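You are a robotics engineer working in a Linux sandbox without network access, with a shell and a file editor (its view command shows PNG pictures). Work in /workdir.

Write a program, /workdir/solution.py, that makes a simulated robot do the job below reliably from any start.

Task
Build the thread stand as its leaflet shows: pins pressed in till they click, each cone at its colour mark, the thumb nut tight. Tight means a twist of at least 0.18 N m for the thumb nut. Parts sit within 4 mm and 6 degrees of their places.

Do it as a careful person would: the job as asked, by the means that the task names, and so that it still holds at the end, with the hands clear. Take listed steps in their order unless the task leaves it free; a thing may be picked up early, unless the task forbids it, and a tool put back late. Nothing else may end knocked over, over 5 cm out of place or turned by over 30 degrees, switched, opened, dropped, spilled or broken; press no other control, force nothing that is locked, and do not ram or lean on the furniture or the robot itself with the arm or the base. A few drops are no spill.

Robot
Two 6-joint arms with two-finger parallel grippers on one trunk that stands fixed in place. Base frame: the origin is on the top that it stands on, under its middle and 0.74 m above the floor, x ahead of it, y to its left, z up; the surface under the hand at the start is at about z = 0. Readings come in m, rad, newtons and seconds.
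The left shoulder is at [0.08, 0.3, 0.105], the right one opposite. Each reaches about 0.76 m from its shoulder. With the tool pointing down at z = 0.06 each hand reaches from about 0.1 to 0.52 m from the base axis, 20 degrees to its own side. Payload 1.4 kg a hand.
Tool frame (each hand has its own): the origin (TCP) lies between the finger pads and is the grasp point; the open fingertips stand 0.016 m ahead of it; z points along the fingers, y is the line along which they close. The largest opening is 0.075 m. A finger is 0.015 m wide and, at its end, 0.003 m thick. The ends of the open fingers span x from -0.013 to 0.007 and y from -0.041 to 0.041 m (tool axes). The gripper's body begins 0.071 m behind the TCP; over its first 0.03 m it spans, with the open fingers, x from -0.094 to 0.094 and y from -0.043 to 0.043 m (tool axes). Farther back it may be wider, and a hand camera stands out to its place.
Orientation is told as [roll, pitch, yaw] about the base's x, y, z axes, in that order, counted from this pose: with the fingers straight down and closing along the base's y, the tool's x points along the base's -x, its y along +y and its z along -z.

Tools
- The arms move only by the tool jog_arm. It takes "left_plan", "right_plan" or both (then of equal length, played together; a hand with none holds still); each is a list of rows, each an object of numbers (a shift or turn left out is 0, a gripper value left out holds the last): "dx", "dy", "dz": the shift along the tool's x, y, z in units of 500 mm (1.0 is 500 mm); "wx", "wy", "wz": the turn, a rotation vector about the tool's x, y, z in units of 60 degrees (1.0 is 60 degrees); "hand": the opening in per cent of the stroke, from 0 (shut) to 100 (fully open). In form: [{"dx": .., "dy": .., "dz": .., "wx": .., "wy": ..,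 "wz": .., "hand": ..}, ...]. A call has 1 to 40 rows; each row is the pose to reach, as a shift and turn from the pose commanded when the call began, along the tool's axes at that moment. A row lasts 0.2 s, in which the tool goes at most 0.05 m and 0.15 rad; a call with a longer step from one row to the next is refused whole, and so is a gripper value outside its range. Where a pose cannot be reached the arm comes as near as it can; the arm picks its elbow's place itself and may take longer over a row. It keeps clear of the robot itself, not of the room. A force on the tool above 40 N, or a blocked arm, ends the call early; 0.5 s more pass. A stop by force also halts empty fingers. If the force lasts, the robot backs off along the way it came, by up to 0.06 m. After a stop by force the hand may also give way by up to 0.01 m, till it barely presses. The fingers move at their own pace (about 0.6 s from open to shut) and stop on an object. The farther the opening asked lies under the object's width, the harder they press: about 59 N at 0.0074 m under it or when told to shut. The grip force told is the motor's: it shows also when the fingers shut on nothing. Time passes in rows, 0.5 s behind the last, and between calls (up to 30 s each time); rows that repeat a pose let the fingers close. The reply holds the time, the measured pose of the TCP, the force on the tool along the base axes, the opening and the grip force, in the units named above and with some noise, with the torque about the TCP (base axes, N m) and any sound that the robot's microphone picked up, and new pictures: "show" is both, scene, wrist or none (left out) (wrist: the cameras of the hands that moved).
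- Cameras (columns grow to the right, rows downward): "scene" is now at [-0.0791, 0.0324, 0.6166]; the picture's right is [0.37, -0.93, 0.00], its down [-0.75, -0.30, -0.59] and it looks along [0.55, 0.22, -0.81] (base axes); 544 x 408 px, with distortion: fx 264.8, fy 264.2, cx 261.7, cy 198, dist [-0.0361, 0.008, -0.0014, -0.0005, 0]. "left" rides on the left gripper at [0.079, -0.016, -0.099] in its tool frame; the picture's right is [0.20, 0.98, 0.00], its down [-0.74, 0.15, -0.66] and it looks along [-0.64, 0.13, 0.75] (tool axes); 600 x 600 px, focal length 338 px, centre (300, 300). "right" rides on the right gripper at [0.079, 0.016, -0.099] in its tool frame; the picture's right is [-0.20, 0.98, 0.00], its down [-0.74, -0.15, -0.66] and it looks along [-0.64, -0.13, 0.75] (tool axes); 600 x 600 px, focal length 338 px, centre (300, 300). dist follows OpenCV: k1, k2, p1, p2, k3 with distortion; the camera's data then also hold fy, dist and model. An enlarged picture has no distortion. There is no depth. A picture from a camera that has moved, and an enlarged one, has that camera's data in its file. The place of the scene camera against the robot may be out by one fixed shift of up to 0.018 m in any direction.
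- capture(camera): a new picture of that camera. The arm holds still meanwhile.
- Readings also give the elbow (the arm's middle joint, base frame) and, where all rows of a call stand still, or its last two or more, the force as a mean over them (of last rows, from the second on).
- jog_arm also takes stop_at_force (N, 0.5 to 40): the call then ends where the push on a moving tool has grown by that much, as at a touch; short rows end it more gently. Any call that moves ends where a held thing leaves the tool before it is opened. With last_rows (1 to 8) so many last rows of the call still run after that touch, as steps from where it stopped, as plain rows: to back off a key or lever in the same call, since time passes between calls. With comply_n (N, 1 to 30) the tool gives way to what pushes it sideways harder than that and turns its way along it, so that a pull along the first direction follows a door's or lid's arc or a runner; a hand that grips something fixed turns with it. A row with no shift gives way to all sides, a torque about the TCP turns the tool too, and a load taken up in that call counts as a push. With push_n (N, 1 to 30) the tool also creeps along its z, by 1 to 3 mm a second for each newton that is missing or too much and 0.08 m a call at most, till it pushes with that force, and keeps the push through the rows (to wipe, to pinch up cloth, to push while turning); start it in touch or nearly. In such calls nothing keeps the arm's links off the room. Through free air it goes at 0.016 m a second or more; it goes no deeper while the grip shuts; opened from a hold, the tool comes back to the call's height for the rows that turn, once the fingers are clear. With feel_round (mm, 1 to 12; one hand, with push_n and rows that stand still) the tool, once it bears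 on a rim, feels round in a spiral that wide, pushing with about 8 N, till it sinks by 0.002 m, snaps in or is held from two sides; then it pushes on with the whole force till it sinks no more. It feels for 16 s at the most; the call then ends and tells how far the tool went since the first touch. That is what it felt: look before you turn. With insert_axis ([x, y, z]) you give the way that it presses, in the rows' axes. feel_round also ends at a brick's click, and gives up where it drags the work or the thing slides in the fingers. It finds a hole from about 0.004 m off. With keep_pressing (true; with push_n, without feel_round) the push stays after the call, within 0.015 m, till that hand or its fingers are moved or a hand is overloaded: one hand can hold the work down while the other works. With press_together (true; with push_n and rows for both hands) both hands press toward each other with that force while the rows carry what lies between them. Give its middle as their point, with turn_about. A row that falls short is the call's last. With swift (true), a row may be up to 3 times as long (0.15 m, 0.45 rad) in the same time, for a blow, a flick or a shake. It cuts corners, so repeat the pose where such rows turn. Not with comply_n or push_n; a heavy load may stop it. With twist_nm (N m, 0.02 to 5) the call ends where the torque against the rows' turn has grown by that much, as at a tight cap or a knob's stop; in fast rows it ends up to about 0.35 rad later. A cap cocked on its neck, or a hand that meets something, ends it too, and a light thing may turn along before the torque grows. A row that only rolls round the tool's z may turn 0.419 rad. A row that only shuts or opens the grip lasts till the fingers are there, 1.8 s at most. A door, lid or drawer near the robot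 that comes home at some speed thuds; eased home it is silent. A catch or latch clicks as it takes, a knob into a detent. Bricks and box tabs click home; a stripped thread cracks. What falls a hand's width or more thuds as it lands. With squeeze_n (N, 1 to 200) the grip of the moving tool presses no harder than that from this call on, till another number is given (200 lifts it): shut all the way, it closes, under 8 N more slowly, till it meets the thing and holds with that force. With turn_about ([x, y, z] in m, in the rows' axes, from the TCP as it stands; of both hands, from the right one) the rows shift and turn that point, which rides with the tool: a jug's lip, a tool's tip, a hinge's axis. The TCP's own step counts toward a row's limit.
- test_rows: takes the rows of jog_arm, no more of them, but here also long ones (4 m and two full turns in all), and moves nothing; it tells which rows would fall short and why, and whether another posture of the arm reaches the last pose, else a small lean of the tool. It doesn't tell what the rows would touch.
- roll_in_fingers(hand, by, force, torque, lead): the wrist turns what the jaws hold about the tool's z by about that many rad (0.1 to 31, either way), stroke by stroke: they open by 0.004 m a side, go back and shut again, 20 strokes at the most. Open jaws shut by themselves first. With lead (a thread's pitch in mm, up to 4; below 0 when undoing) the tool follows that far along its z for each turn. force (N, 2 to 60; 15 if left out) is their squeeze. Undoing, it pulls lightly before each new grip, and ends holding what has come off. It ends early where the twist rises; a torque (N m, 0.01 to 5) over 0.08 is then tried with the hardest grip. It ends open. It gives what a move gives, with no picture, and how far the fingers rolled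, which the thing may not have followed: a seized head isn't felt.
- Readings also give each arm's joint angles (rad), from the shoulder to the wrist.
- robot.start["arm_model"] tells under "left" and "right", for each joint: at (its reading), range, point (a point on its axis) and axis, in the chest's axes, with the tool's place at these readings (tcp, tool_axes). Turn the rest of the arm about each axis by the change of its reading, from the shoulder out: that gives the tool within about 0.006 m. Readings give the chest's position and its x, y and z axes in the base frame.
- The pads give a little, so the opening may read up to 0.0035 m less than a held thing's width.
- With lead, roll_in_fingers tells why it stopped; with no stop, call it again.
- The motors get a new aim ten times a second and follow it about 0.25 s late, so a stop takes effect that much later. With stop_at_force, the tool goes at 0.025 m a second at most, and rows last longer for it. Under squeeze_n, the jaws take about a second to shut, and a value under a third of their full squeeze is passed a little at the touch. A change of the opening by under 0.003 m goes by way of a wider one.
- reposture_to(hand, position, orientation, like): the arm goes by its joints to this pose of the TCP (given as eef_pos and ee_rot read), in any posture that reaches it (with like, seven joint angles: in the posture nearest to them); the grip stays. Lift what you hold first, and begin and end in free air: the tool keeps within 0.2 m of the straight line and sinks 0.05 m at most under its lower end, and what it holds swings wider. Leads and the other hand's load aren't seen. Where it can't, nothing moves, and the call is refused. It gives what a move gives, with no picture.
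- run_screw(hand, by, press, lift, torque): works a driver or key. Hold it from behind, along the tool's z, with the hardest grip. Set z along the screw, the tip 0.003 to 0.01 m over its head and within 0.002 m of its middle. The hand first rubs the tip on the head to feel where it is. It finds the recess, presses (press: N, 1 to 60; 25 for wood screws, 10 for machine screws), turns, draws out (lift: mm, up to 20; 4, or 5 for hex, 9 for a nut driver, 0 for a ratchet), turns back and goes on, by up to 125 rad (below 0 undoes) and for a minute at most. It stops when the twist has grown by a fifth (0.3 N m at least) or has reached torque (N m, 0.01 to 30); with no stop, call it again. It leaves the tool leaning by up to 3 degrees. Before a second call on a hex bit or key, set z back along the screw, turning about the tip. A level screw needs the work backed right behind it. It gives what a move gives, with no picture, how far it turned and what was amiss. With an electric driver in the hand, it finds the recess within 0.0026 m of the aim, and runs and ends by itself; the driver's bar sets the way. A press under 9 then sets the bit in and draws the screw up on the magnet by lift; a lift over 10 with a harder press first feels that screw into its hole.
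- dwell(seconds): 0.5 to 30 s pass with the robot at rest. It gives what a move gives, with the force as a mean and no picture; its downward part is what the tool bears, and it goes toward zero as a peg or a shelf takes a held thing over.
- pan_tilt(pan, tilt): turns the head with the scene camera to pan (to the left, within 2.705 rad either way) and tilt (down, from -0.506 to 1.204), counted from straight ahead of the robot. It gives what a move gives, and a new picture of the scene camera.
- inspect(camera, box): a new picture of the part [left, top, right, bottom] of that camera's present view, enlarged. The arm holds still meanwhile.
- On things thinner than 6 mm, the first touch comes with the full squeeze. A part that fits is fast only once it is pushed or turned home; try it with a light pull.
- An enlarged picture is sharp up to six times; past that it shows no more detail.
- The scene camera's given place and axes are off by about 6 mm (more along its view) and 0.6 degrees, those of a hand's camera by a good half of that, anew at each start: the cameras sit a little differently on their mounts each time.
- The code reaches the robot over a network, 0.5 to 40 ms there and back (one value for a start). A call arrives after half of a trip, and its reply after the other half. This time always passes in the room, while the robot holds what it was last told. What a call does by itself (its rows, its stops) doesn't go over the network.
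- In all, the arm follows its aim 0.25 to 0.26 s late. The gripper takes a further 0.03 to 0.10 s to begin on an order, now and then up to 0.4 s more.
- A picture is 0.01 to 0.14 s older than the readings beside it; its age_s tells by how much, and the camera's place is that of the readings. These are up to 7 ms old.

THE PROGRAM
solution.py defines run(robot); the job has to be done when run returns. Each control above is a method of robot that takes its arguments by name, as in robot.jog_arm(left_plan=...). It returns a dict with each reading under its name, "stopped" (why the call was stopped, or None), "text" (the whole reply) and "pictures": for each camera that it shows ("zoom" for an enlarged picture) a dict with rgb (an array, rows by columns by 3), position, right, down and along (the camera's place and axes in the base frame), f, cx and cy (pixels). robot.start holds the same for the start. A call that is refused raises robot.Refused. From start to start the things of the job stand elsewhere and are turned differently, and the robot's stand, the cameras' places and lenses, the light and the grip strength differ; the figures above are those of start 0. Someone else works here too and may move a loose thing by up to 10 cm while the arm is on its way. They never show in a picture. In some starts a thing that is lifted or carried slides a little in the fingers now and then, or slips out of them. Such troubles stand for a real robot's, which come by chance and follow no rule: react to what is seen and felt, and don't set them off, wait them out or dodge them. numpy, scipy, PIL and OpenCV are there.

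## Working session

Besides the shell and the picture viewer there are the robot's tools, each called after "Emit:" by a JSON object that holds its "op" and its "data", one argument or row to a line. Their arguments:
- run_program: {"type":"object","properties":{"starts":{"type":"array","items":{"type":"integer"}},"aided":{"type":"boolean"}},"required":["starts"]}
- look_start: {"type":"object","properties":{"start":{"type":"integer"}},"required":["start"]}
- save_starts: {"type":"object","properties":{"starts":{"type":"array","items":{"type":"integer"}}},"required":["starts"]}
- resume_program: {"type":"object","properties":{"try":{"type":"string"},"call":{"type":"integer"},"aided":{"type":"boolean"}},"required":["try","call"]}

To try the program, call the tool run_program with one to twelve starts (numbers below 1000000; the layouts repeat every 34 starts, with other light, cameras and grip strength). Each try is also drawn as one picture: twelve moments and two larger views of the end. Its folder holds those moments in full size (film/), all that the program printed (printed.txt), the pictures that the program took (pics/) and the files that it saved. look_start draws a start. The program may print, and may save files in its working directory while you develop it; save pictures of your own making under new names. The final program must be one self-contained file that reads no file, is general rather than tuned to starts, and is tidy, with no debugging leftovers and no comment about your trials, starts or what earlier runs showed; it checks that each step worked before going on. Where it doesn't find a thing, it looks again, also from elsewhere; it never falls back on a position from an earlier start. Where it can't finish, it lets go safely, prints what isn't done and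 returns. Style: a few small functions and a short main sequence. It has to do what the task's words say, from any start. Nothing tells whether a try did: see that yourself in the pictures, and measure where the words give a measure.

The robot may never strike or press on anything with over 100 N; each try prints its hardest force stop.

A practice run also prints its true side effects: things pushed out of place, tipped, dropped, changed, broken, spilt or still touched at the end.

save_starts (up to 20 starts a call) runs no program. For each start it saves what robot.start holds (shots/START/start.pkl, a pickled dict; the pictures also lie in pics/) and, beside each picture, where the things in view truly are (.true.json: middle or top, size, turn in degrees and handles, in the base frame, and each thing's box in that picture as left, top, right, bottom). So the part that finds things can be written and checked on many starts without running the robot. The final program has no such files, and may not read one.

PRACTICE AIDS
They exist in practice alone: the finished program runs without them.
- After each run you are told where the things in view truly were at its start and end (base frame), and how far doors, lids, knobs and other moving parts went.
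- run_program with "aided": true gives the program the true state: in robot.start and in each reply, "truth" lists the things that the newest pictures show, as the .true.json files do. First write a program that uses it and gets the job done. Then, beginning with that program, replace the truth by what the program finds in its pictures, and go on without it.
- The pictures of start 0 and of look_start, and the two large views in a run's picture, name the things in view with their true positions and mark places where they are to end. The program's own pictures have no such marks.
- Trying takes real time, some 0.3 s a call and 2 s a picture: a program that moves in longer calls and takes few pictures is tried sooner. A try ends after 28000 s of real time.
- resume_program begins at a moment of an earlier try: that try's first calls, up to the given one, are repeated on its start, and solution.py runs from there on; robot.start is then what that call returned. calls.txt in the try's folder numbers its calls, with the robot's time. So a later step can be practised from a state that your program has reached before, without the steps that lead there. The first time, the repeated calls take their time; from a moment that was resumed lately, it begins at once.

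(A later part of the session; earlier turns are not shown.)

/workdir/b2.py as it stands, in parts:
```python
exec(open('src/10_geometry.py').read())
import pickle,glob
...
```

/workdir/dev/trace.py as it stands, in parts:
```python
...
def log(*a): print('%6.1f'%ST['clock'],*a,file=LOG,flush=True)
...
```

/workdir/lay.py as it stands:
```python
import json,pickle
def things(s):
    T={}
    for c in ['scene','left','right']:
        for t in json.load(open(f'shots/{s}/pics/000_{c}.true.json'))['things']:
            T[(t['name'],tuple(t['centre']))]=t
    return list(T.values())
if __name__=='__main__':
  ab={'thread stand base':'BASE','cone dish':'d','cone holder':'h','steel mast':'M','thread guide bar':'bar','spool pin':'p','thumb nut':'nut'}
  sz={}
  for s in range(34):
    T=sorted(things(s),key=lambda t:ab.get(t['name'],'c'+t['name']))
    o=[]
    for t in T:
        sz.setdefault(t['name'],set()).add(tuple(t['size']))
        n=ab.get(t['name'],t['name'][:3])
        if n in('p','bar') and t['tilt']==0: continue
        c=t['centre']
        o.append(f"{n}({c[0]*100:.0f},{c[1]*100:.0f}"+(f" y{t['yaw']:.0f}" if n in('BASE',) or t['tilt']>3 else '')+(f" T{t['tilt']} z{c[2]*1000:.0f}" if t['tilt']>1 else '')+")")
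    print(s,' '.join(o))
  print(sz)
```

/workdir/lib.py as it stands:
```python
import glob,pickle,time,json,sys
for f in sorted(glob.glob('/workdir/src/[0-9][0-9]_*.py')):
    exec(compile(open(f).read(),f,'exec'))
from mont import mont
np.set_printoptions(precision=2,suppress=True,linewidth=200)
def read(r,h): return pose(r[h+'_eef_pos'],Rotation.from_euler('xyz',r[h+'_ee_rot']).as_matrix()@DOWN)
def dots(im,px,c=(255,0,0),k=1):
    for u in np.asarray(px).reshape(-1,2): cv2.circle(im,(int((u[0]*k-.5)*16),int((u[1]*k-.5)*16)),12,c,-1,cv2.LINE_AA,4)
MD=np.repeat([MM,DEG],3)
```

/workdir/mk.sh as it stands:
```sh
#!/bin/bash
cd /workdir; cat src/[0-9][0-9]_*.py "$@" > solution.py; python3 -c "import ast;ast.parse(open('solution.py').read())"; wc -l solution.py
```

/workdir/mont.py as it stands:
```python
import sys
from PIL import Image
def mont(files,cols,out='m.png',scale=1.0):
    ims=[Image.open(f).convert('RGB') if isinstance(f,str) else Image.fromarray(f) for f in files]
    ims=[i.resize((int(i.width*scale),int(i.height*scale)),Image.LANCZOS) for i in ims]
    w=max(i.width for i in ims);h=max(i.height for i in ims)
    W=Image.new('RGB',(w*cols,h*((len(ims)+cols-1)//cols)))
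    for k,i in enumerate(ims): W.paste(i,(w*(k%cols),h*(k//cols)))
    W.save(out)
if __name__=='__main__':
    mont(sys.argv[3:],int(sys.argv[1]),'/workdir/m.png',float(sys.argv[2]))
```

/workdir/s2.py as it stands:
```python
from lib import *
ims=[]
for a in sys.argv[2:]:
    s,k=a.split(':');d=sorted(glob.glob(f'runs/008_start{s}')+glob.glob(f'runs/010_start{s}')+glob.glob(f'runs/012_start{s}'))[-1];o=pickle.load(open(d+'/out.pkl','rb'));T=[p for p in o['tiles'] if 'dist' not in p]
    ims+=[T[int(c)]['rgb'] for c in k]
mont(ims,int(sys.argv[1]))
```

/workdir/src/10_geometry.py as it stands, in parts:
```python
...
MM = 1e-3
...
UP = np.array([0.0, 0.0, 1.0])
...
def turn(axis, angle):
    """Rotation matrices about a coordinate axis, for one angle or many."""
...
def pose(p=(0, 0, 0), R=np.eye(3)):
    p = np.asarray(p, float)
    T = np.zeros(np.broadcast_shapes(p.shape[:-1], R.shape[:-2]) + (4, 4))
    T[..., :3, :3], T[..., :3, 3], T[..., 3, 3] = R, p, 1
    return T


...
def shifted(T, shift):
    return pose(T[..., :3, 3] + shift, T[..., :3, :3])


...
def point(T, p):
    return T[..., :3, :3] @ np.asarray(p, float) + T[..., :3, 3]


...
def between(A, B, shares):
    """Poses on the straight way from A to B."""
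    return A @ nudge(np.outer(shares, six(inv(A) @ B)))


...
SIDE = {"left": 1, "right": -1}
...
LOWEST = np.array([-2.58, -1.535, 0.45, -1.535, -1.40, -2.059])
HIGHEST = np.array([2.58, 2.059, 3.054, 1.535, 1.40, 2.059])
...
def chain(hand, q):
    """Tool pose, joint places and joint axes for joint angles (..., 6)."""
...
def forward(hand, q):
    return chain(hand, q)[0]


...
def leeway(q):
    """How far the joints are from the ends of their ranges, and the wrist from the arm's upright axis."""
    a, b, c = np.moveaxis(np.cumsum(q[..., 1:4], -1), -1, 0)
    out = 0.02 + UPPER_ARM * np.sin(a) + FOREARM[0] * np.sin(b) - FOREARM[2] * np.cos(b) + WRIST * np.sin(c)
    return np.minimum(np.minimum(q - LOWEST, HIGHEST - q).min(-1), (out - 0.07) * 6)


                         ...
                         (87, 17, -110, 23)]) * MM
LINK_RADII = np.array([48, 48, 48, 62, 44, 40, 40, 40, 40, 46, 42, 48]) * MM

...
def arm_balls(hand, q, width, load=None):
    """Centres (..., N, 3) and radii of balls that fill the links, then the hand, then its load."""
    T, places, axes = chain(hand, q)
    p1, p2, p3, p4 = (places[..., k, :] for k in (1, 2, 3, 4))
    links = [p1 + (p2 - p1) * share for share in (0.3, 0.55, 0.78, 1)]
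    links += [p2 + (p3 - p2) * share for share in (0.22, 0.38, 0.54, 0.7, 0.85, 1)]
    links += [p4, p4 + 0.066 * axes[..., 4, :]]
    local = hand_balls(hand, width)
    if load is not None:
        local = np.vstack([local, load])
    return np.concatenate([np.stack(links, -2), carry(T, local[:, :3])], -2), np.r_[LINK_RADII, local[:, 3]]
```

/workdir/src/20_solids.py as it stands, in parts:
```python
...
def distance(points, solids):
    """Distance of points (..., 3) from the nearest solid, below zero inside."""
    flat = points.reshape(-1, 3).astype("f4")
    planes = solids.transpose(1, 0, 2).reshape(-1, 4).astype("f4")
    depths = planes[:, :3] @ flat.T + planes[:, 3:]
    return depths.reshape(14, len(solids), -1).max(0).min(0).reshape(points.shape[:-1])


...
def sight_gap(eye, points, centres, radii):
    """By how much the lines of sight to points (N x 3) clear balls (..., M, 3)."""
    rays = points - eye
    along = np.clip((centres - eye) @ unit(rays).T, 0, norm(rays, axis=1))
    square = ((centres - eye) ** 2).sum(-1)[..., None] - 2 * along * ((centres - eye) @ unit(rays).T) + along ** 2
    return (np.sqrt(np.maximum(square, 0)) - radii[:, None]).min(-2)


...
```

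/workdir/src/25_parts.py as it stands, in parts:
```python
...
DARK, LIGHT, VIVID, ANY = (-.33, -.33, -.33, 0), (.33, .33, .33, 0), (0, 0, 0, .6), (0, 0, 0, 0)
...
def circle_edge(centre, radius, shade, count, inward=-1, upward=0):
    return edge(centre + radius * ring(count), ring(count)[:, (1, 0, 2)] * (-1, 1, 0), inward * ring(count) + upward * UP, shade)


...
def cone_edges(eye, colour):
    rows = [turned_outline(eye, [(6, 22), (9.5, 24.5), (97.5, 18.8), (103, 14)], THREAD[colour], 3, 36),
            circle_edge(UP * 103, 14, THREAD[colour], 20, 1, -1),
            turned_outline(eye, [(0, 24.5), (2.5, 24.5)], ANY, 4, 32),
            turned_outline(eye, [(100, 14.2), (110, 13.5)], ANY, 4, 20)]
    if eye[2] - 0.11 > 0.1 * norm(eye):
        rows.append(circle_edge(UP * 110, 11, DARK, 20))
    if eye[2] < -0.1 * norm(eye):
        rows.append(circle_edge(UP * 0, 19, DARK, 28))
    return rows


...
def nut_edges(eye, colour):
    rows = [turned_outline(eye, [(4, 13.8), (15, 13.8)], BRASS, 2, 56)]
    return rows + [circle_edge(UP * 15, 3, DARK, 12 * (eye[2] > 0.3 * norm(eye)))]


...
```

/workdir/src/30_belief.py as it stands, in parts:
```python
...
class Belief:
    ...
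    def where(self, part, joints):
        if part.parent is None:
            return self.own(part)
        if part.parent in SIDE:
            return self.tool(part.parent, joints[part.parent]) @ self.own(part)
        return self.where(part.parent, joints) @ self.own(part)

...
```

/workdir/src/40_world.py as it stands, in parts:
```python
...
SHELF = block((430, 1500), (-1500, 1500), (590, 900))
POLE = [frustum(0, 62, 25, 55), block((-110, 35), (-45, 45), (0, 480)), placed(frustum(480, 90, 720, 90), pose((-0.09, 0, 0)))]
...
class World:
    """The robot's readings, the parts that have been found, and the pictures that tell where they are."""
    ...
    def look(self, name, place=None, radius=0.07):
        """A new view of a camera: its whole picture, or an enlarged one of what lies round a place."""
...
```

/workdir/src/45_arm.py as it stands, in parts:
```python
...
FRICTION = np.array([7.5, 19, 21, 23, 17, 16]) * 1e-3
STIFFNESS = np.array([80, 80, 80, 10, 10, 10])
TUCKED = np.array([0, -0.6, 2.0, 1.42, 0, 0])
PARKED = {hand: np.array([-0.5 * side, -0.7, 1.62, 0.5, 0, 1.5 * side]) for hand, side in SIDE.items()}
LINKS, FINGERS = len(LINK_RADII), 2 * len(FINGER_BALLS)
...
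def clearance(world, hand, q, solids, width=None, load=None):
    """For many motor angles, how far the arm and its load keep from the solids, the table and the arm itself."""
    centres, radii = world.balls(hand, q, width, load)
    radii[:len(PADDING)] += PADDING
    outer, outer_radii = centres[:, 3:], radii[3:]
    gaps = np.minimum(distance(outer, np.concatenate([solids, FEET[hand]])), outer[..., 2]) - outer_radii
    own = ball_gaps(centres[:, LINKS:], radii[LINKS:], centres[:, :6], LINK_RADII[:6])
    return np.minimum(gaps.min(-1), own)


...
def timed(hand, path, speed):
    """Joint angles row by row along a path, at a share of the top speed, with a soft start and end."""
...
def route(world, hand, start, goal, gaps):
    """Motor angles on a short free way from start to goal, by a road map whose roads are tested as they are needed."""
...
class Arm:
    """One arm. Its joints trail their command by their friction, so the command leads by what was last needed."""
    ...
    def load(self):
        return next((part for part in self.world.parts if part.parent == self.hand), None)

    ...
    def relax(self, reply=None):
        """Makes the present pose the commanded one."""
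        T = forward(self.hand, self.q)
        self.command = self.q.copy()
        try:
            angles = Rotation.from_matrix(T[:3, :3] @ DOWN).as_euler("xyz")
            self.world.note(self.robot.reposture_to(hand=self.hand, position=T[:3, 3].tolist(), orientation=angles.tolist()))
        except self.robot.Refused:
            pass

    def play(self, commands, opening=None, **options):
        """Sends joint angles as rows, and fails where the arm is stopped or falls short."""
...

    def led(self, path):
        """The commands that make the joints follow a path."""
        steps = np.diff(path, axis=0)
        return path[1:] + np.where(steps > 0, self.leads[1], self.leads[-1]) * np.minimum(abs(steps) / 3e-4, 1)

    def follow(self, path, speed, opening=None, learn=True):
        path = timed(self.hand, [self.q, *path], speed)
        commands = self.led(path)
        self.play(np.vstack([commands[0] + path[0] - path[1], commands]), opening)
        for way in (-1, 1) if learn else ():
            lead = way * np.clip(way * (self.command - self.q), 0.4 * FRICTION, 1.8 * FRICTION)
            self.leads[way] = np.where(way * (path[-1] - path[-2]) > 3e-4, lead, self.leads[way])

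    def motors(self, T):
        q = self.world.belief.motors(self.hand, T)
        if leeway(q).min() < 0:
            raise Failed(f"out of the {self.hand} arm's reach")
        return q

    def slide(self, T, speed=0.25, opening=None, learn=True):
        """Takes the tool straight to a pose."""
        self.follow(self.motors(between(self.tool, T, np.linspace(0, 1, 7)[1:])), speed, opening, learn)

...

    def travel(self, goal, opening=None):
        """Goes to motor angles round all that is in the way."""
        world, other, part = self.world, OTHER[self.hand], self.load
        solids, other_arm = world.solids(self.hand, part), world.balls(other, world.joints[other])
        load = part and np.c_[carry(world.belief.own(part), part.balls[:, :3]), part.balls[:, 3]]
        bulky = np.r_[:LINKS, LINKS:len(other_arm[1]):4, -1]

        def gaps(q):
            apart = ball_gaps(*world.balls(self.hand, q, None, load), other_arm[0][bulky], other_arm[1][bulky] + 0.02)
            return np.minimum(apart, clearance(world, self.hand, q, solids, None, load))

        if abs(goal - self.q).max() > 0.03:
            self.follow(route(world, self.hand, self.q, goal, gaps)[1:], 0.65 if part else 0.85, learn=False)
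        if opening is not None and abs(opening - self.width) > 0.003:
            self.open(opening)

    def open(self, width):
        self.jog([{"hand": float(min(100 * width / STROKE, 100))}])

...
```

View /workdir/runs/012_start0/film.png

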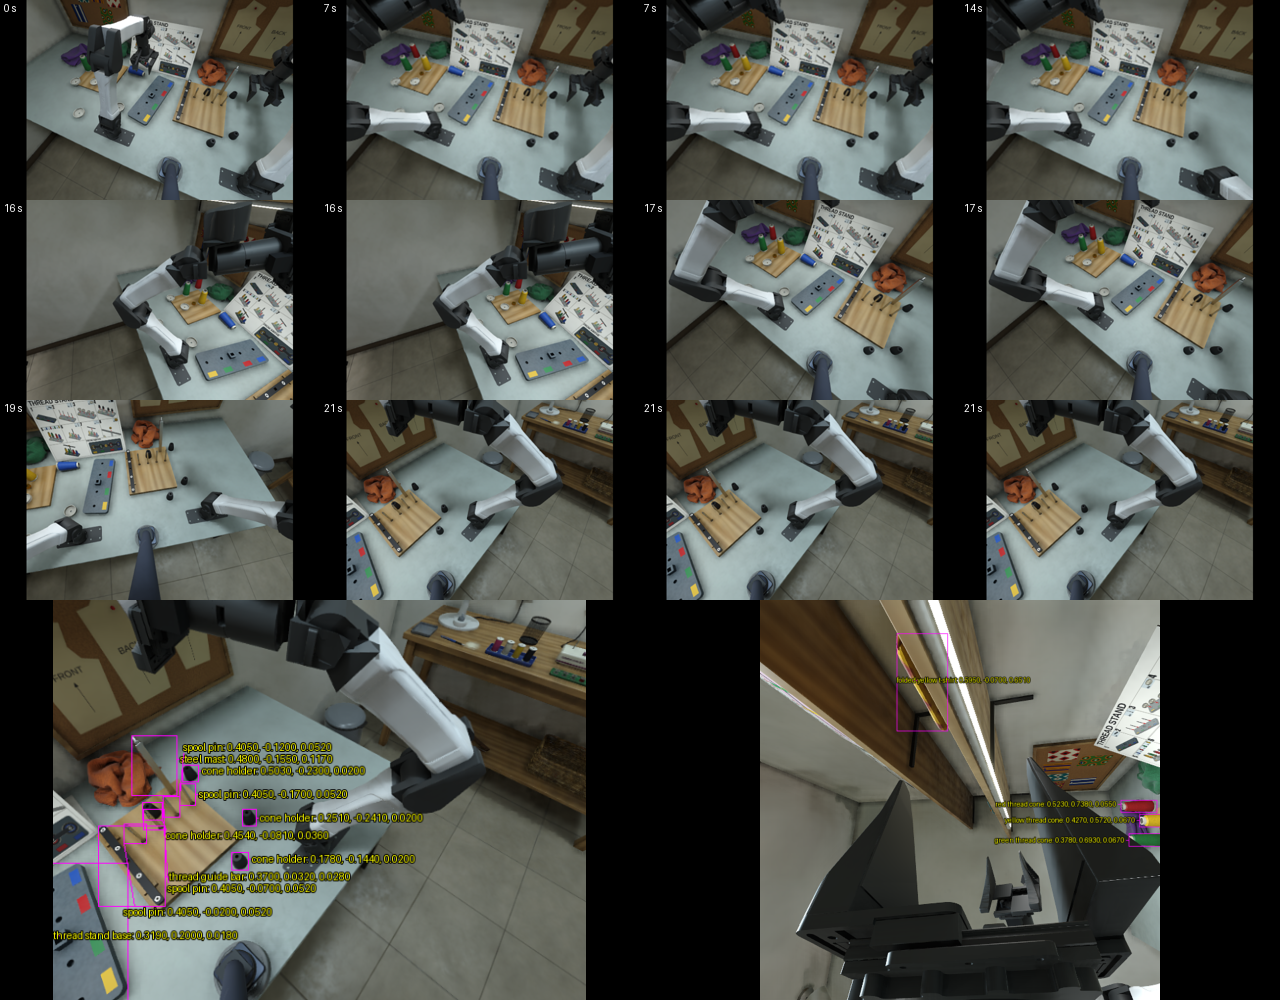

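```bash
cd /workdir && python3 - <<'E'
s=open('src/45_arm.py').read()
s=s.replace("PARKED = {hand: np.array([-0.5 * side, -0.7, 1.62, 0.5, 0, 1.5 * side]) for hand, side in SIDE.items()}","PARKED = np.array([0, -1.05, 1.35, 1.05, 0, 0])")
s=s.replace("STIFFNESS =","RUN_UP = np.array([12, 12, 12, 20, 20, 20]) * 1e-3\nSTIFFNESS =")
s=s.replace("centres[:, 3:], radii[3:]","centres[:, 4:], radii[4:]").replace("centres[:, :6], LINK_RADII[:6]","centres[:, :7], LINK_RADII[:7]")
a=s.index('    def led(self');b=s.index('    def motors(self')
s=s[:a]+'''    def follow(self, *legs, learn=True, **options):
        """Follows legs (motor angles, speed) in one go. Each joint's command leads the way in which it last went."""
        path = [self.q]
        for stops, speed in legs:
            path += list(timed(self.hand, [path[-1], *stops], speed)[1:])
        ways, turned, commands = np.zeros(6, int), path[0], []
        for before, q in zip(path, path[1:]):
            turning = (abs(q - before) > 2e-4) & (np.sign(q - before) != ways)
            ways, turned = np.where(turning, np.sign(q - before), ways), np.where(turning, before, turned)
            lead = (self.leads[1] * (1 + ways) + self.leads[-1] * (1 - ways)) / 2
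            commands += [before + lead, q + lead] if turning.any() and abs(q - before).max() < 0.03 else [q + lead]
        self.play(commands, **options)
        for way in (-1, 1) if learn else ():
            lead = way * np.clip(way * (self.command - self.q), 0.2 * FRICTION, 2 * FRICTION)
            self.leads[way] = np.where(way * (path[-1] - turned) > 0.008, lead, self.leads[way])

'''+s[b:]
a=s.index('    def slide(self');b=s.index('    def travel(self')
s=s[:a]+'''    def slide(self, T, speed=0.25, **options):
        """Takes the tool straight to a pose."""
        self.follow((self.motors(between(self.tool, T, np.linspace(0, 1, 7)[1:])), speed), **options)

    def approach(self, start, T, speed=0.06, **options):
        """Goes straight from start to T, after a run-up that leaves every joint on a known side of its friction."""
        path = self.motors(between(start, T, np.linspace(0, 1, 7)))
        back = path[0] - np.where(path[1] - path[0] > -3e-4, RUN_UP, -RUN_UP)
        self.follow(([back], 0.2), (path[:1], 0.06), (path[1:], speed), **options)

    def miss(self, T, tip=(0, 0, 0)):
        return point(T, tip) - point(self.tool, tip)

'''+s[b:]
s=s.replace("self.follow(route(world, self.hand, self.q, goal, gaps)[1:], 0.65 if part else 0.85, learn=False)","self.follow((route(world, self.hand, self.q, goal, gaps)[1:], 0.65 if part else 0.85), learn=False)")
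open('src/45_arm.py','w').write(s)
s=open('src/10_geometry.py').read()
s=s.replace("[48, 48, 48, 62,","[48, 48, 48, 48, 62,").replace("(0.3, 0.55, 0.78, 1)","(0.1, 0.32, 0.55, 0.78, 1)")
open('src/10_geometry.py','w').write(s)
s=open('src/25_parts.py').read()
s=s.replace("circle_edge(UP * 0, 19, DARK, 28)","circle_edge(UP * 0, 18, DARK, 28)").replace("3, DARK, 12 * (eye[2] > 0.3","3, DARK, 20 * (eye[2] > 0.3")
open('src/25_parts.py','w').write(s)
E
cat > dev/t2.py <<'E'
def run(robot):
    W=World(robot);W.arms={h:Arm(W,h) for h in SIDE};rng=np.random.default_rng(1);out=[]
    for h,a in W.arms.items():
        a.relax();T=a.tool;a.follow(([a.motors(pose(T[:3,3]+.05*UP,turn(1,-.2)@T[:3,:3])),TUCKED,PARKED],.85),learn=False)
    V=[W.look('scene',np.array([x,y,.03]),.2) for y in(.66,.33,0,-.33,-.66) for x in(.18,.45)]
    pickle.dump(dict(start=robot.start,tiles=[v.picture for v in V],joints=dict(W.joints)),open('out.pkl','wb'))
    rng=np.random.default_rng(int(robot.start['left_eef_pos'][2]*1e5));h=rng.choice(['left','right']);a=W.arms[h]
    for k in range(3):
        q0=np.array([[1.0,.2,1.5,.9,.2,.3],[.9,.5,1.1,.8,-.3,.8],[.5,-.2,1.9,.7,.5,-.8]][k])*[-SIDE[h],1,1,1,1,1];a.follow(([q0],.8),learn=False);T0=a.tool
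        for n in range(8):
            T=shifted(T0,rng.normal(size=3)*[.001,.001,0]);G=shifted(T,UP*.004*(n%2==0));a.approach(shifted(T,.016*UP),G,learn=n%2==0)
            log('MISS',k,n,a.miss(G)/MM,(a.motors(G)-a.q)*1e3,(a.command-a.q)*1e3)
E
./mk.sh dev/trace.py dev/t2.py
```

```text
1532 solution.py
```

Emit:
{"op": "run_program", "data": {
  "starts": [0,25,32],
  "aided": true
}}

```text
start 0: the program crashed; ended at 18 s after 19 calls; force stops 0; side effects: none; picture: runs/013_start0/film.png
truly, at the start (base frame, m): thread stand base middle [0.319, 0.2, 0.018], turned -9.0 degrees; cone dish middle [0.251, 0.696, 0.019], turned 56.0 degrees; cone holder middle [0.178, -0.144, 0.02], turned -128.0 degrees; cone dish middle [0.082, 0.531, 0.007], turned -60.0 degrees; cone holder middle [0.251, -0.241, 0.02], turned -165.0 degrees; green thread cone middle [0.378, 0.693, 0.067], turned -146.0 degrees; cone dish middle [0.192, 0.348, 0.007], turned 28.0 degrees; cone holder middle [0.503, -0.23, 0.02], turned 134.0 degrees; cone dish middle [0.294, 0.578, 0.019], turned 50.0 degrees; cone holder middle [0.454, -0.081, 0.036], turned -148.0 degrees; blue thread cone middle [0.468, 0.375, 0.021], turned 173.0 degrees; steel mast middle [0.48, -0.155, 0.117], turned -90.0 degrees; thread guide bar middle [0.37, 0.032, 0.028], turned 0.0 degrees; spool pin middle [0.405, -0.02, 0.052], turned 90.0 degrees; spool pin middle [0.405, -0.07, 0.052], turned 90.0 degrees; spool pin middle [0.405, -0.12, 0.052], turned 90.0 degrees
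truly, at the end (base frame, m): thread stand base middle [0.319, 0.2, 0.018], turned -9.0 degrees; cone holder middle [0.178, -0.144, 0.02], turned -128.0 degrees; cone holder middle [0.251, -0.241, 0.02], turned -165.0 degrees; cone holder middle [0.503, -0.23, 0.02], turned 134.0 degrees; cone holder middle [0.454, -0.081, 0.036], turned -148.0 degrees; blue thread cone middle [0.468, 0.375, 0.021], turned 173.0 degrees; steel mast middle [0.48, -0.155, 0.117], turned -90.0 degrees; thread guide bar middle [0.37, 0.032, 0.028], turned 0.0 degrees; spool pin middle [0.405, -0.02, 0.052], turned 90.0 degrees; spool pin middle [0.405, -0.07, 0.052], turned 90.0 degrees; spool pin middle [0.405, -0.12, 0.052], turned 90.0 degrees; spool pin middle [0.405, -0.17, 0.052], turned 90.0 degrees
Traceback (most recent call last):
  File "solution.py", line 1529, in run
    q0=np.array([[1.0,.2,1.5,.9,.2,.3],[.9,.5,1.1,.8,-.3,.8],[.5,-.2,1.9,.7,.5,-.8]][k])*[-SIDE[h],1,1,1,1,1];a.follow(([q0],.8),learn=False);T0=a.tool
                                                                                                              ~~~~~~~~^^^^^^^^^^^^^^^^^^^^^^^
  File "solution.py", line 1052, in follow
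    self.play(commands, **options)
    ~~~~~~~~~^^^^^^^^^^^^^^^^^^^^^
  File "solution.py", line 1035, in play
    reply = self.jog([dict(zip(("dx", "dy", "dz", "wx", "wy", "wz"), step), **grip) for step in steps.tolist()], **options)
  File "solution.py", line 1014, in jog
    reply = self.world.note(self.robot.jog_arm(**{self.hand + "_plan": rows}, **options))
                            ~~~~~~~~~~~~~~~~~~^^^^^^^^^^^^^^^^^^^^^^^^^^^^^^^^^^^^^^^^^^
Refused: row 1 steps farther than a row can; nothing moved

start 25: the program crashed; ended at 18 s after 19 calls; force stops 0; side effects: none; picture: runs/013_start25/film.png
truly, at the start (base frame, m): thread stand base middle [0.32, 0.112, 0.018], turned 8.0 degrees; cone dish middle [0.124, 0.529, 0.007], turned -40.0 degrees; cone holder middle [0.315, -0.144, 0.036], turned -144.0 degrees; yellow thread cone middle [0.458, 0.48, 0.067], turned 90.0 degrees; cone holder middle [0.216, -0.009, 0.02], turned 78.0 degrees; green thread cone middle [0.306, 0.689, 0.021], turned 168.0 degrees; cone dish middle [0.423, 0.313, 0.007], turned -8.0 degrees; cone holder middle [0.325, -0.347, 0.015], turned -8.0 degrees; red thread cone middle [0.358, 0.701, 0.022], turned -7.0 degrees; cone dish middle [0.368, 0.392, 0.019], turned 90.0 degrees; cone holder middle [0.476, -0.207, 0.036], turned 2.0 degrees; blue thread cone middle [0.474, 0.399, 0.067], turned 30.0 degrees; steel mast middle [0.48, -0.255, 0.117], turned -90.0 degrees; thread guide bar middle [0.37, -0.068, 0.028], turned 0.0 degrees; spool pin middle [0.405, -0.12, 0.052], turned 90.0 degrees; spool pin middle [0.405, -0.17, 0.052], turned 90.0 degrees
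truly, at the end (base frame, m): thread stand base middle [0.32, 0.112, 0.018], turned 8.0 degrees; cone holder middle [0.315, -0.144, 0.036], turned -144.0 degrees; yellow thread cone middle [0.458, 0.48, 0.067], turned 90.0 degrees; cone holder middle [0.216, -0.009, 0.02], turned 78.0 degrees; cone dish middle [0.423, 0.313, 0.007], turned -8.0 degrees; cone holder middle [0.325, -0.347, 0.015], turned -8.0 degrees; cone dish middle [0.368, 0.392, 0.019], turned 90.0 degrees; cone holder middle [0.476, -0.207, 0.036], turned 2.0 degrees; blue thread cone middle [0.474, 0.399, 0.067], turned 30.0 degrees; steel mast middle [0.48, -0.255, 0.117], turned -90.0 degrees; thread guide bar middle [0.37, -0.068, 0.028], turned 0.0 degrees; spool pin middle [0.405, -0.12, 0.052], turned 90.0 degrees; spool pin middle [0.405, -0.17, 0.052], turned 90.0 degrees; spool pin middle [0.405, -0.22, 0.052], turned 90.0 degrees; spool pin middle [0.405, -0.27, 0.052], turned 90.0 degrees
Traceback (most recent call last):
  File "solution.py", line 1529, in run
    q0=np.array([[1.0,.2,1.5,.9,.2,.3],[.9,.5,1.1,.8,-.3,.8],[.5,-.2,1.9,.7,.5,-.8]][k])*[-SIDE[h],1,1,1,1,1];a.follow(([q0],.8),learn=False);T0=a.tool
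                                                                                                              ~~~~~~~~^^^^^^^^^^^^^^^^^^^^^^^
  File "solution.py", line 1052, in follow
    self.play(commands, **options)
    ~~~~~~~~~^^^^^^^^^^^^^^^^^^^^^
  File "solution.py", line 1035, in play
    reply = self.jog([dict(zip(("dx", "dy", "dz", "wx", "wy", "wz"), step), **grip) for step in steps.tolist()], **options)
  File "solution.py", line 1014, in jog
    reply = self.world.note(self.robot.jog_arm(**{self.hand + "_plan": rows}, **options))
                            ~~~~~~~~~~~~~~~~~~^^^^^^^^^^^^^^^^^^^^^^^^^^^^^^^^^^^^^^^^^^
Refused: row 1 steps farther than a row can; nothing moved

start 32: the program crashed; ended at 6 s after 3 calls; force stops 0; side effects: none; picture: runs/013_start32/film.png
truly, at the start (base frame, m): thread stand base middle [0.36, 0.155, 0.018], turned -90.0 degrees; cone dish middle [0.143, 0.424, 0.007], turned 85.0 degrees; cone holder middle [0.197, 0.138, 0.02], turned -80.0 degrees; yellow thread cone middle [0.475, 0.496, 0.067], turned -9.0 degrees; cone dish middle [0.076, 0.539, 0.007], turned 89.0 degrees; cone holder middle [0.332, -0.25, 0.036], turned -107.0 degrees; green thread cone middle [0.396, 0.541, 0.067], turned 1.0 degrees; cone dish middle [0.368, 0.655, 0.007], turned -156.0 degrees; cone holder middle [0.477, -0.202, 0.036], turned -167.0 degrees; red thread cone middle [0.552, 0.681, 0.022], turned 177.0 degrees; cone dish middle [0.166, 0.336, 0.007], turned 131.0 degrees; cone holder middle [0.296, -0.319, 0.02], turned 161.0 degrees; blue thread cone middle [0.48, 0.281, 0.022], turned 180.0 degrees; steel mast middle [0.48, -0.255, 0.117], turned -90.0 degrees; thread guide bar middle [0.37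, -0.068, 0.028], turned 0.0 degrees; spool pin middle [0.405, -0.12, 0.052], turned 90.0 degrees
truly, at the end (base frame, m): thread stand base middle [0.36, 0.155, 0.018], turned -90.0 degrees; cone dish middle [0.143, 0.424, 0.007], turned 85.0 degrees; cone holder middle [0.197, 0.138, 0.02], turned -80.0 degrees; yellow thread cone middle [0.475, 0.496, 0.067], turned -9.0 degrees; cone dish middle [0.076, 0.539, 0.007], turned 89.0 degrees; cone holder middle [0.332, -0.25, 0.036], turned -107.0 degrees; green thread cone middle [0.396, 0.541, 0.067], turned 1.0 degrees; cone dish middle [0.368, 0.655, 0.007], turned -156.0 degrees; cone holder middle [0.477, -0.202, 0.036], turned -167.0 degrees; red thread cone middle [0.552, 0.681, 0.022], turned 177.0 degrees; cone dish middle [0.166, 0.336, 0.007], turned 131.0 degrees; cone holder middle [0.296, -0.319, 0.02], turned 161.0 degrees; blue thread cone middle [0.48, 0.281, 0.022], turned 180.0 degrees; steel mast middle [0.48, -0.255, 0.117], turned -90.0 degrees; thread guide bar middle [0.37, -0.068, 0.028], turned 0.0 degrees; spool pin middle [0.405, -0.12, 0.052], turned 90.0 degrees
Traceback (most recent call last):
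  File "solution.py", line 1524, in run
    a.relax();T=a.tool;a.follow(([a.motors(pose(T[:3,3]+.05*UP,turn(1,-.2)@T[:3,:3])),TUCKED,PARKED],.85),learn=False)
                       ~~~~~~~~^^^^^^^^^^^^^^^^^^^^^^^^^^^^^^^^^^^^^^^^^^^^^^^^^^^^^^^^^^^^^^^^^^^^^^^^^^^^^^^^^^^^^^^
  File "solution.py", line 1052, in follow
    self.play(commands, **options)
    ~~~~~~~~~^^^^^^^^^^^^^^^^^^^^^
  File "solution.py", line 1039, in play
    raise Stopped(f"the {self.hand} arm was stopped: {reply['stopped'] or 'out of reach'}")
<run_path>.Stopped: the left arm was stopped: out of reach
```

```bash
cd /workdir; grep -h MISS runs/013_start0/log.txt | cut -c13-; for s in 25 32; do grep -h MISS runs/013_start$s/log.txt | cut -d']' -f1 | cut -d'[' -f2 | paste -d'|' - - - - - - - - ; done; export OMP_NUM_THREADS=1 OPENBLAS_NUM_THREADS=1; ls -d runs/013_* | xargs -P2 -n1 python3 s1.py | sed 's/ pin([^)]*)//g'
```

```text
25 31s MISSING ['green cone', 'red cone']  rack(37,-16 T0?) board(37,49 T0?) holder(32,-34 T99/100 e11) nut(33,49 T1?) dish(19,41 T0/0 e137)
0 33s MISSING ['green cone', 'red cone', 'dish', 'nut']  rack(37,-7 T0?) board(37,58 T0?) yellow cone(43,57 T0?) blue cone(46,38 T92/94 e7) dish(19,34 T36/0 e13)Traceback (most recent call last):
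  File "/workdir/s1.py", line 14, in <module>
    s=int(d.split('start')[1]);o=pickle.load(open(f'{d}/out.pkl','rb'));r=R();r.start=o['start'];W=World(r)
                                             ~~~~^^^^^^^^^^^^^^^^^^^^^
FileNotFoundError: [Errno 2] No such file or directory: 'runs/013_start32/out.pkl'
```

```bash
cd /workdir && cut -c1-500 runs/013_start32/log.txt runs/013_start0/log.txt; python3 -c "
from lib import *
for s in(0,25): print(pickle.load(open(f'runs/013_start{s}/out.pkl','rb'))['joints'])
print(leeway(PARKED),chain('left',PARKED)[1])"; python3 s2.py 2 0:01 >/dev/null; python3 - <<'E'
import pickle;from mont import mont
mont([pickle.load(open(f'/workdir/runs/013_start{s}/out.pkl','rb'))['tiles'][k]['rgb'] for s,k in((0,0),(0,2),(25,0))],3)
E
```

```text
   4.7   ! left hand out of reach, approached as far as the arm can row 17 (row 17: the arm can't take that pose from this posture; short by 0.031 m and 0.122 rad)
{'left': array([-3.13, -0.16,  1.47,  3.64, -0.03, -3.14]), 'right': array([ 3.13, -0.16,  1.47,  3.63,  0.02,  3.13])}
{'left': array([ 3.13, -0.17,  1.48,  3.63, -0.04, -3.13]), 'right': array([ 3.13, -0.16,  1.47,  3.64,  0.03,  3.14])}
-1.1502836507589351 [[ 0.06  0.3   0.1 ]
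 [ 0.08  0.3   0.1 ]
 [-0.15  0.3   0.24]
 [-0.13  0.3   0.49]
 [-0.06  0.3   0.5 ]
 [-0.06  0.3   0.5 ]]
```

View /workdir/m.png

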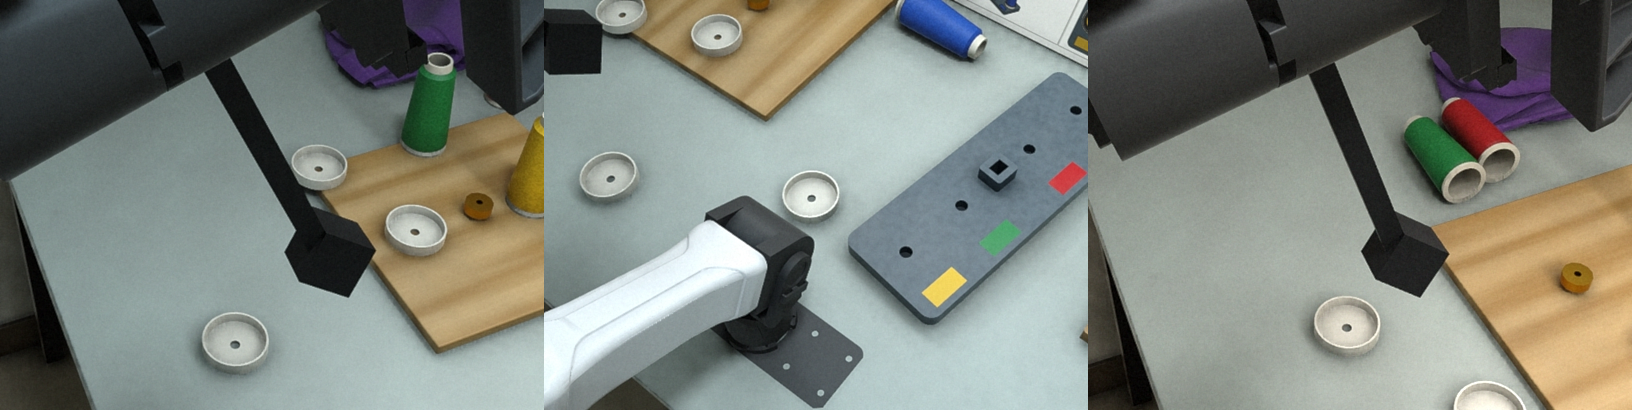

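```bash
cd /workdir && cat > p1.py <<'E'
from lib import *
o=pickle.load(open('runs/013_start0/out.pkl','rb'));print([np.round(p['position'],3).tolist() for p in o['tiles'][::2]])
eyes=[np.array(o['tiles'][k]['position']) for k in(0,3)]
P=np.array([(x,y,z) for x in np.arange(.04,.62,.04) for y in np.arange(-.2,.88,.04) for z in([0] if x<.25 else[0,.12]) if np.hypot(x-.06,y-.3)<.72])
def ev(q):
    c,r=arm_balls('left',q,.075);occ=sum((sight_gap(e,P,c,r)<.01).mean(-1) for e in eyes)/2
    ok=(leeway(q)>.12)&((distance(c,np.array(POLE+[SHELF]))-r).min(-1)>.06)&((c[...,1]-r).min(-1)>.12)
    intr=np.maximum(np.minimum(c[...,0]+r-.15,.5-c[...,2]+r),0).max(-1)
    return np.where(ok,occ+intr*.3+.01*abs(q-TUCKED).max(-1)+.003*abs(q-TUCKED).sum(-1),9),occ,intr
rng=np.random.default_rng(0)
for s0 in(-1.2,-.6,0,.6,1.2,1.8):
    q=rng.uniform(LOWEST,HIGHEST,(6000,6));q[:,0]=s0;q=q[leeway(q)>.12][:700]
    for it in range(12):
        c=ev(q)[0];b=q[np.argsort(c)[:10]];q=np.vstack([b,np.repeat(b,12,0)+rng.normal(size=(120,6))*.3*.8**it*np.array([0,1,1,1,1,1])])
    print(b[0],[float(x[0].round(3)) for x in ev(b[:1])],forward('left',b[0])[:3,3])
print(ev(np.array([[-.5,-.7,1.62,.5,0,1.5]])))
E
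python3 p1.py
```

```text
[[-0.121, 0.095, 0.638], [-0.096, 0.05, 0.611], [-0.089, -0.013, 0.602], [-0.104, -0.066, 0.617], [-0.104, -0.066, 0.617]]
[-1.2  -0.46  1.32 -0.24  1.06 -1.76] [0.274, 0.237, 0.0] [0.23 0.2  0.71]
[-0.6  -0.95  2.92  0.65  0.62  0.71] [0.165, 0.109, 0.116] [0.23 0.33 0.03]
[ 0.    1.92  1.9   1.28 -0.01 -0.41] [0.154, 0.048, 0.24] [ 0.01  0.28 -0.09]
[ 0.6   1.91  1.83  1.36 -0.21 -0.03] [0.139, 0.045, 0.194] [ 0.06  0.26 -0.09]
[ 1.2   1.91  1.87  1.3   0.07 -0.05] [0.101, 0.043, 0.069] [ 0.04  0.27 -0.09]
[1.8  1.94 1.9  1.38 0.11 0.14] [0.068, 0.028, 0.0] [ 0.04  0.26 -0.06]
(array([9.]), array([0.21]), array([0.04]))
```

```bash
cd /workdir && sed -i 's/ok=(leeway(q)>.12)&/ok=(leeway(q)>.12)\&((c[...,4:,2]-r[4:]).min(-1)>.15)\&(ball_gaps(c[:,LINKS:],r[LINKS:],c[:,:7],LINK_RADII[:7])>.03)\&/; s/for s0 in(-1.2,-.6,0,.6,1.2,1.8)/for s0 in(-2.4,-.6,0,1.2,1.6,1.9,2.2)/; s/min(-1)>.12)$/min(-1)>.05)/' p1.py && python3 p1.py
```

```text
[[-0.121, 0.095, 0.638], [-0.096, 0.05, 0.611], [-0.089, -0.013, 0.602], [-0.104, -0.066, 0.617], [-0.104, -0.066, 0.617]]
[-2.4  -1.15  2.89 -0.16 -0.72 -1.17] [0.24, 0.153, 0.135] [-0.18  0.27  0.21]
[-0.6  -0.52  1.3   0.57 -0.05 -1.05] [0.208, 0.188, 0.0] [0.25 0.12 0.58]
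[ 0.   -0.53  1.32  0.51  0.73 -1.1 ] [0.233, 0.212, 0.0] [0.3  0.38 0.59]
[ 1.2   1.14  0.59 -0.3   0.67  1.29] [0.202, 0.11, 0.166] [0.18 0.99 0.25]
[ 1.6   1.01  0.58 -0.04 -0.02 -0.13] [0.121, 0.086, 0.0] [0.05 1.03 0.26]
[ 1.9   1.07  0.58 -0.4  -0.06 -0.01] [0.101, 0.062, 0.0] [-0.17  1.01  0.31]
[ 2.2   1.14  0.69 -0.68  0.   -0.85] [0.076, 0.029, 0.0] [-0.35  0.92  0.28]
(array([9.]), array([0.21]), array([0.04]))
```

```bash
cd /workdir && python3 - <<'E'
s=open('src/45_arm.py').read()
s=s.replace("PARKED = np.array([0, -1.05, 1.35, 1.05, 0, 0])","PARKED = {hand: np.array([-0.5 * side, -0.7, 1.62, 0.5, 0, 1.5 * side]) for hand, side in SIDE.items()}")
open('src/45_arm.py','w').write(s)
exec(open('p1.py').read().split('rng=')[0])
occ=lambda q:sight_gap(eyes[0],P,*arm_balls('left',np.array(q),.075))<.01
a=occ(PARKED['left'])
for q in([-.9,.3,1,1.3,0,0],[-1.1,.3,.9,1.3,0,0],[-1.1,.1,1.1,1.4,0,0],[-.9,-.6,2,1.42,0,0],[1.2,-.6,2,1.42,0,0],[1.4,.3,1,1.3,0,0]): print(q,a.mean().round(3),(a&occ(q)).mean().round(3),forward('left',q)[:3,3],P[a&occ(q)].max(0))
E
sed -i 's/TUCKED,PARKED\]/TUCKED,PARKED[h]]/; /V=\[W.look/d; /pickle.dump/d' dev/t2.py; ./mk.sh dev/trace.py dev/t2.py
```

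```text
[[-0.121, 0.095, 0.638], [-0.096, 0.05, 0.611], [-0.089, -0.013, 0.602], [-0.104, -0.066, 0.617], [-0.104, -0.066, 0.617]]
[-0.9, 0.3, 1, 1.3, 0, 0] 0.273 0.016 [ 0.31 -0.02  0.25] [0.16 0.4  0.  ]
[-1.1, 0.3, 0.9, 1.3, 0, 0] 0.273 0.016 [ 0.25 -0.07  0.28] [0.16 0.4  0.  ]
[-1.1, 0.1, 1.1, 1.4, 0, 0] 0.273 0.036 [ 0.21 -0.    0.28] [0.48 0.68 0.12]
[-0.9, -0.6, 2, 1.42, 0, 0] 0.273 0.162 [0.14 0.19 0.18] [0.6  0.84 0.12]
[1.2, -0.6, 2, 1.42, 0, 0] 0.273 0.181 [0.11 0.43 0.18] [0.56 0.84 0.12]
[1.4, 0.3, 1, 1.3, 0, 0] 0.273 0.155 [0.13 0.7  0.25] [0.52 0.84 0.12]
1530 solution.py
```

Emit:
{"op": "run_program", "data": {
  "starts": [0,32],
  "aided": true
}}

```text
start 0: the program ran to its end; ended at 136 s after 31 calls; force stops 0; side effects: none; picture: runs/014_start0/film.png
truly, at the start (base frame, m): thread stand base middle [0.319, 0.2, 0.018], turned -9.0 degrees; cone dish middle [0.251, 0.696, 0.019], turned 56.0 degrees; cone holder middle [0.178, -0.144, 0.02], turned -128.0 degrees; cone dish middle [0.082, 0.531, 0.007], turned -60.0 degrees; cone holder middle [0.251, -0.241, 0.02], turned -165.0 degrees; green thread cone middle [0.378, 0.693, 0.067], turned -146.0 degrees; cone dish middle [0.192, 0.348, 0.007], turned 28.0 degrees; cone holder middle [0.503, -0.23, 0.02], turned 134.0 degrees; cone dish middle [0.294, 0.578, 0.019], turned 50.0 degrees; cone holder middle [0.454, -0.081, 0.036], turned -148.0 degrees; blue thread cone middle [0.468, 0.375, 0.021], turned 173.0 degrees; steel mast middle [0.48, -0.155, 0.117], turned -90.0 degrees; thread guide bar middle [0.37, 0.032, 0.028], turned 0.0 degrees; spool pin middle [0.405, -0.02, 0.052], turned 90.0 degrees; spool pin middle [0.405, -0.07, 0.052],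 turned 90.0 degrees; spool pin middle [0.405, -0.12, 0.052], turned 90.0 degrees
truly, at the end (base frame, m): thread stand base middle [0.319, 0.2, 0.018], turned -9.0 degrees; cone dish middle [0.251, 0.696, 0.019], turned 56.0 degrees; cone holder middle [0.178, -0.144, 0.02], turned -128.0 degrees; yellow thread cone middle [0.427, 0.572, 0.067], turned 10.0 degrees; cone dish middle [0.082, 0.531, 0.007], turned -60.0 degrees; cone holder middle [0.251, -0.241, 0.02], turned -165.0 degrees; green thread cone middle [0.378, 0.693, 0.067], turned -146.0 degrees; cone dish middle [0.192, 0.348, 0.007], turned 28.0 degrees; cone holder middle [0.503, -0.23, 0.02], turned 134.0 degrees; red thread cone middle [0.523, 0.738, 0.055], turned -171.0 degrees; cone dish middle [0.294, 0.578, 0.019], turned 50.0 degrees; cone holder middle [0.454, -0.081, 0.036], turned -148.0 degrees; blue thread cone middle [0.468, 0.375, 0.021], turned 173.0 degrees; thread guide bar middle [0.37, 0.032, 0.028], turned 0.0 degrees; spool pin middle [0.405, -0.02, 0.052], turned 90.0 degrees; spool pin middle [0.405, -0.07, 0.052], turned 90.0 degrees

start 32: the program ran to its end; ended at 134 s after 31 calls; force stops 0; side effects: none; picture: runs/014_start32/film.png
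truly, at the start (base frame, m): thread stand base middle [0.36, 0.155, 0.018], turned -90.0 degrees; cone dish middle [0.143, 0.424, 0.007], turned 85.0 degrees; cone holder middle [0.197, 0.138, 0.02], turned -80.0 degrees; yellow thread cone middle [0.475, 0.496, 0.067], turned -9.0 degrees; cone dish middle [0.076, 0.539, 0.007], turned 89.0 degrees; cone holder middle [0.332, -0.25, 0.036], turned -107.0 degrees; green thread cone middle [0.396, 0.541, 0.067], turned 1.0 degrees; cone dish middle [0.368, 0.655, 0.007], turned -156.0 degrees; cone holder middle [0.477, -0.202, 0.036], turned -167.0 degrees; red thread cone middle [0.552, 0.681, 0.022], turned 177.0 degrees; cone dish middle [0.166, 0.336, 0.007], turned 131.0 degrees; cone holder middle [0.296, -0.319, 0.02], turned 161.0 degrees; blue thread cone middle [0.48, 0.281, 0.022], turned 180.0 degrees; steel mast middle [0.48, -0.255, 0.117], turned -90.0 degrees; thread guide bar middle [0.37, -0.068, 0.028], turned 0.0 degrees; spool pin middle [0.405, -0.12, 0.052], turned 90.0 degrees
truly, at the end (base frame, m): thread stand base middle [0.36, 0.155, 0.018], turned -90.0 degrees; cone dish middle [0.143, 0.424, 0.007], turned 85.0 degrees; cone holder middle [0.197, 0.138, 0.02], turned -80.0 degrees; yellow thread cone middle [0.475, 0.496, 0.067], turned -9.0 degrees; cone dish middle [0.076, 0.539, 0.007], turned 89.0 degrees; cone holder middle [0.332, -0.25, 0.036], turned -107.0 degrees; green thread cone middle [0.396, 0.541, 0.067], turned 1.0 degrees; cone dish middle [0.368, 0.655, 0.007], turned -156.0 degrees; cone holder middle [0.477, -0.202, 0.036], turned -167.0 degrees; red thread cone middle [0.552, 0.681, 0.022], turned 177.0 degrees; cone dish middle [0.166, 0.336, 0.007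], turned 131.0 degrees; cone holder middle [0.296, -0.319, 0.02], turned 161.0 degrees; blue thread cone middle [0.48, 0.281, 0.022], turned 180.0 degrees; steel mast middle [0.48, -0.255, 0.117], turned -90.0 degrees; thread guide bar middle [0.37, -0.068, 0.028], turned 0.0 degrees; spool pin middle [0.405, -0.12, 0.052], turned 90.0 degrees
```

```bash
cd /workdir; grep -h MISS runs/014_start0/log.txt | cut -c13-; for s in 32; do grep -h MISS runs/014_start$s/log.txt | cut -d']' -f1 | cut -d'[' -f2 | paste -d'|' - - - - - - - - ; done
```

```text
0 0 [0.1 0.7 5.7] [  0.1 -12.   -1.7  -5.1   2.8  -5.4] [  7.6 -31.   19.3 -28.1  19.8  10.6]
0 1 [0.3 0.2 0.5] [-0.8  1.  -3.   1.7  0.8  0.2] [  6.8 -30.   16.3 -26.5  20.6  10.8]
0 2 [-0.2 -0.4 -0.5] [ 1.7 -0.6  1.4  0.9 -4.9  2.3] [  9.2 -31.6  20.7 -27.2  14.9  12.9]
0 3 [ 0.5  1.2 -0.2] [-1.4  6.6 -7.   2.2  5.7 -3.4] [  7.8 -25.   13.7 -25.1  20.6   9.5]
0 4 [0.1 0.3 0.7] [-0.5  0.6 -2.7  1.   2.4 -1.4] [  8.7 -31.   18.  -26.3  17.3  11.5]
0 5 [ 0.9 -0.  -0.2] [-2.1  3.  -3.3  2.3  0.6  0.3] [  6.6 -28.   14.7 -24.   18.   11.7]
0 6 [ 0.1 -0.4 -1.5] [-2.  -0.6  6.6 -4.2  4.1 -2.2] [  6.7 -31.6  24.6 -30.5  21.4   9.3]
0 7 [-0.1  0.8  1.2] [ 1.5  3.3 -8.9  6.  -1.6  3.2] [  8.2 -28.2  15.7 -24.4  19.8  12.5]
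1 0 [-0.3  0.3  4.9] [ 1.2 -9.4  2.  -5.3 -2.3  3.8] [  7.9 -41.   26.7 -35.7  19.1  13. ]
1 1 [ 0.2 -0.9  0.6] [-1.6 -0.1 -3.3  5.1  1.  -0.9] [  6.3 -38.1  23.3 -30.6  20.1  12.1]
1 2 [-0.9 -0.3  1.7] [ 0.2 -1.7 -4.7  6.5  2.5 -1.5] [  8.1 -39.7  21.9 -29.2  21.6  11.6]
1 3 [0.8 0.5 1.2] [ -0.8   5.3 -12.9   7.5   0.5  -0.6] [  7.4 -32.7   9.  -21.7  22.2  11. ]
1 4 [ 0.7 -0.1  0.8] [ 1.   2.6 -6.6  4.  -7.4  1.7] [  9.2 -35.4  15.3 -25.2  14.2  13.3]
1 5 [-0.1 -0.   0.3] [ -0.2  -7.6  14.  -13.1   1.8  -2.1] [  8.9 -43.   29.3 -38.3  16.   11.3]
1 6 [-0.   0.6  1.1] [-1.   1.3 -5.7  2.8  5.5  0.8] [  8.2 -34.1   9.6 -22.4  19.7  14.1]
1 7 [-0.8 -0.7 -0.2] [ 0.1 -5.1  8.4 -3.5  1.3 -4. ] [  8.2 -39.2  18.  -25.9  21.   10.1]
2 0 [ 1.4 -0.  -7.4] [-1.3 14.4  7.9 -2.6  0.1 -8.5] [  6.8 -19.7  17.5 -25.   19.8   5.6]
2 1 [-0.2  0.4  1.1] [ 0.1 -3.   1.  -3.2  1.9  4.4] [  6.9 -22.7  18.5 -28.2  21.7  10. ]
2 2 [0.1 0.4 0.9] [ 1.   0.7 -3.4  0.6 -1.3  5.6] [  7.8 -19.   14.2 -24.3  18.4  11.2]
2 3 [-0.5 -0.6 -0.3] [-2.5 -4.8  6.7 -3.9  3.8 -0.8] [  5.3 -23.9  20.9 -28.3  22.2  10.4]
2 4 [ 0.2 -0.3  0.3] [-0.5 -1.7  1.3 -1.7 -1.1 -0.6] [  7.3 -20.8  15.5 -26.1  17.4  10.6]
2 5 [-0.3  0.6 -0. ] [ 1.5 -2.5  4.3 -5.7  0.9  2. ] [  8.8 -23.3  19.8 -31.8  18.3  12.7]
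2 6 [-0.4  0.4  0.6] [ 0.9  1.5 -4.5  5.1  1.5 -0.3] [  8.2 -19.2  11.  -21.   18.9  10.3]
2 7 [-0.1 -0.7 -1.4] [-2.6 -4.1 10.  -7.3  2.4 -3.1] [  5.6 -23.3  21.  -28.2  21.3   7.2]
-1.1 -0.2  5.5|-0.2 -0.3 -0.6| 1.3 -0.1 -0.2|-1.3 -0.5 -0.6|-1.6 -0.2  0.4| 0.9  0.9 -0.2|-0.4 -0.1 -0.2| 0.4  0.6 -0.8
0.8 0.5 3. | 0.   0.4 -0.1| 0.5 -0.2 -0.9|-0.3  0.5  1.8|-1.2  0.6  1.2| 0.6 -0.6  3.1|0.7 0.4 3.6|-0.5  0.3  1.7
 0.5 -0.8 -2.9|-0.3 -0.1  1. | 0.5 -0.5 -0.6|-0.7  0.1  1. |-0.1  0.   1. |-0.1 -0.2 -0.6|-0.2 -0.5  0.1|-0.8  1.4 -0.4
```

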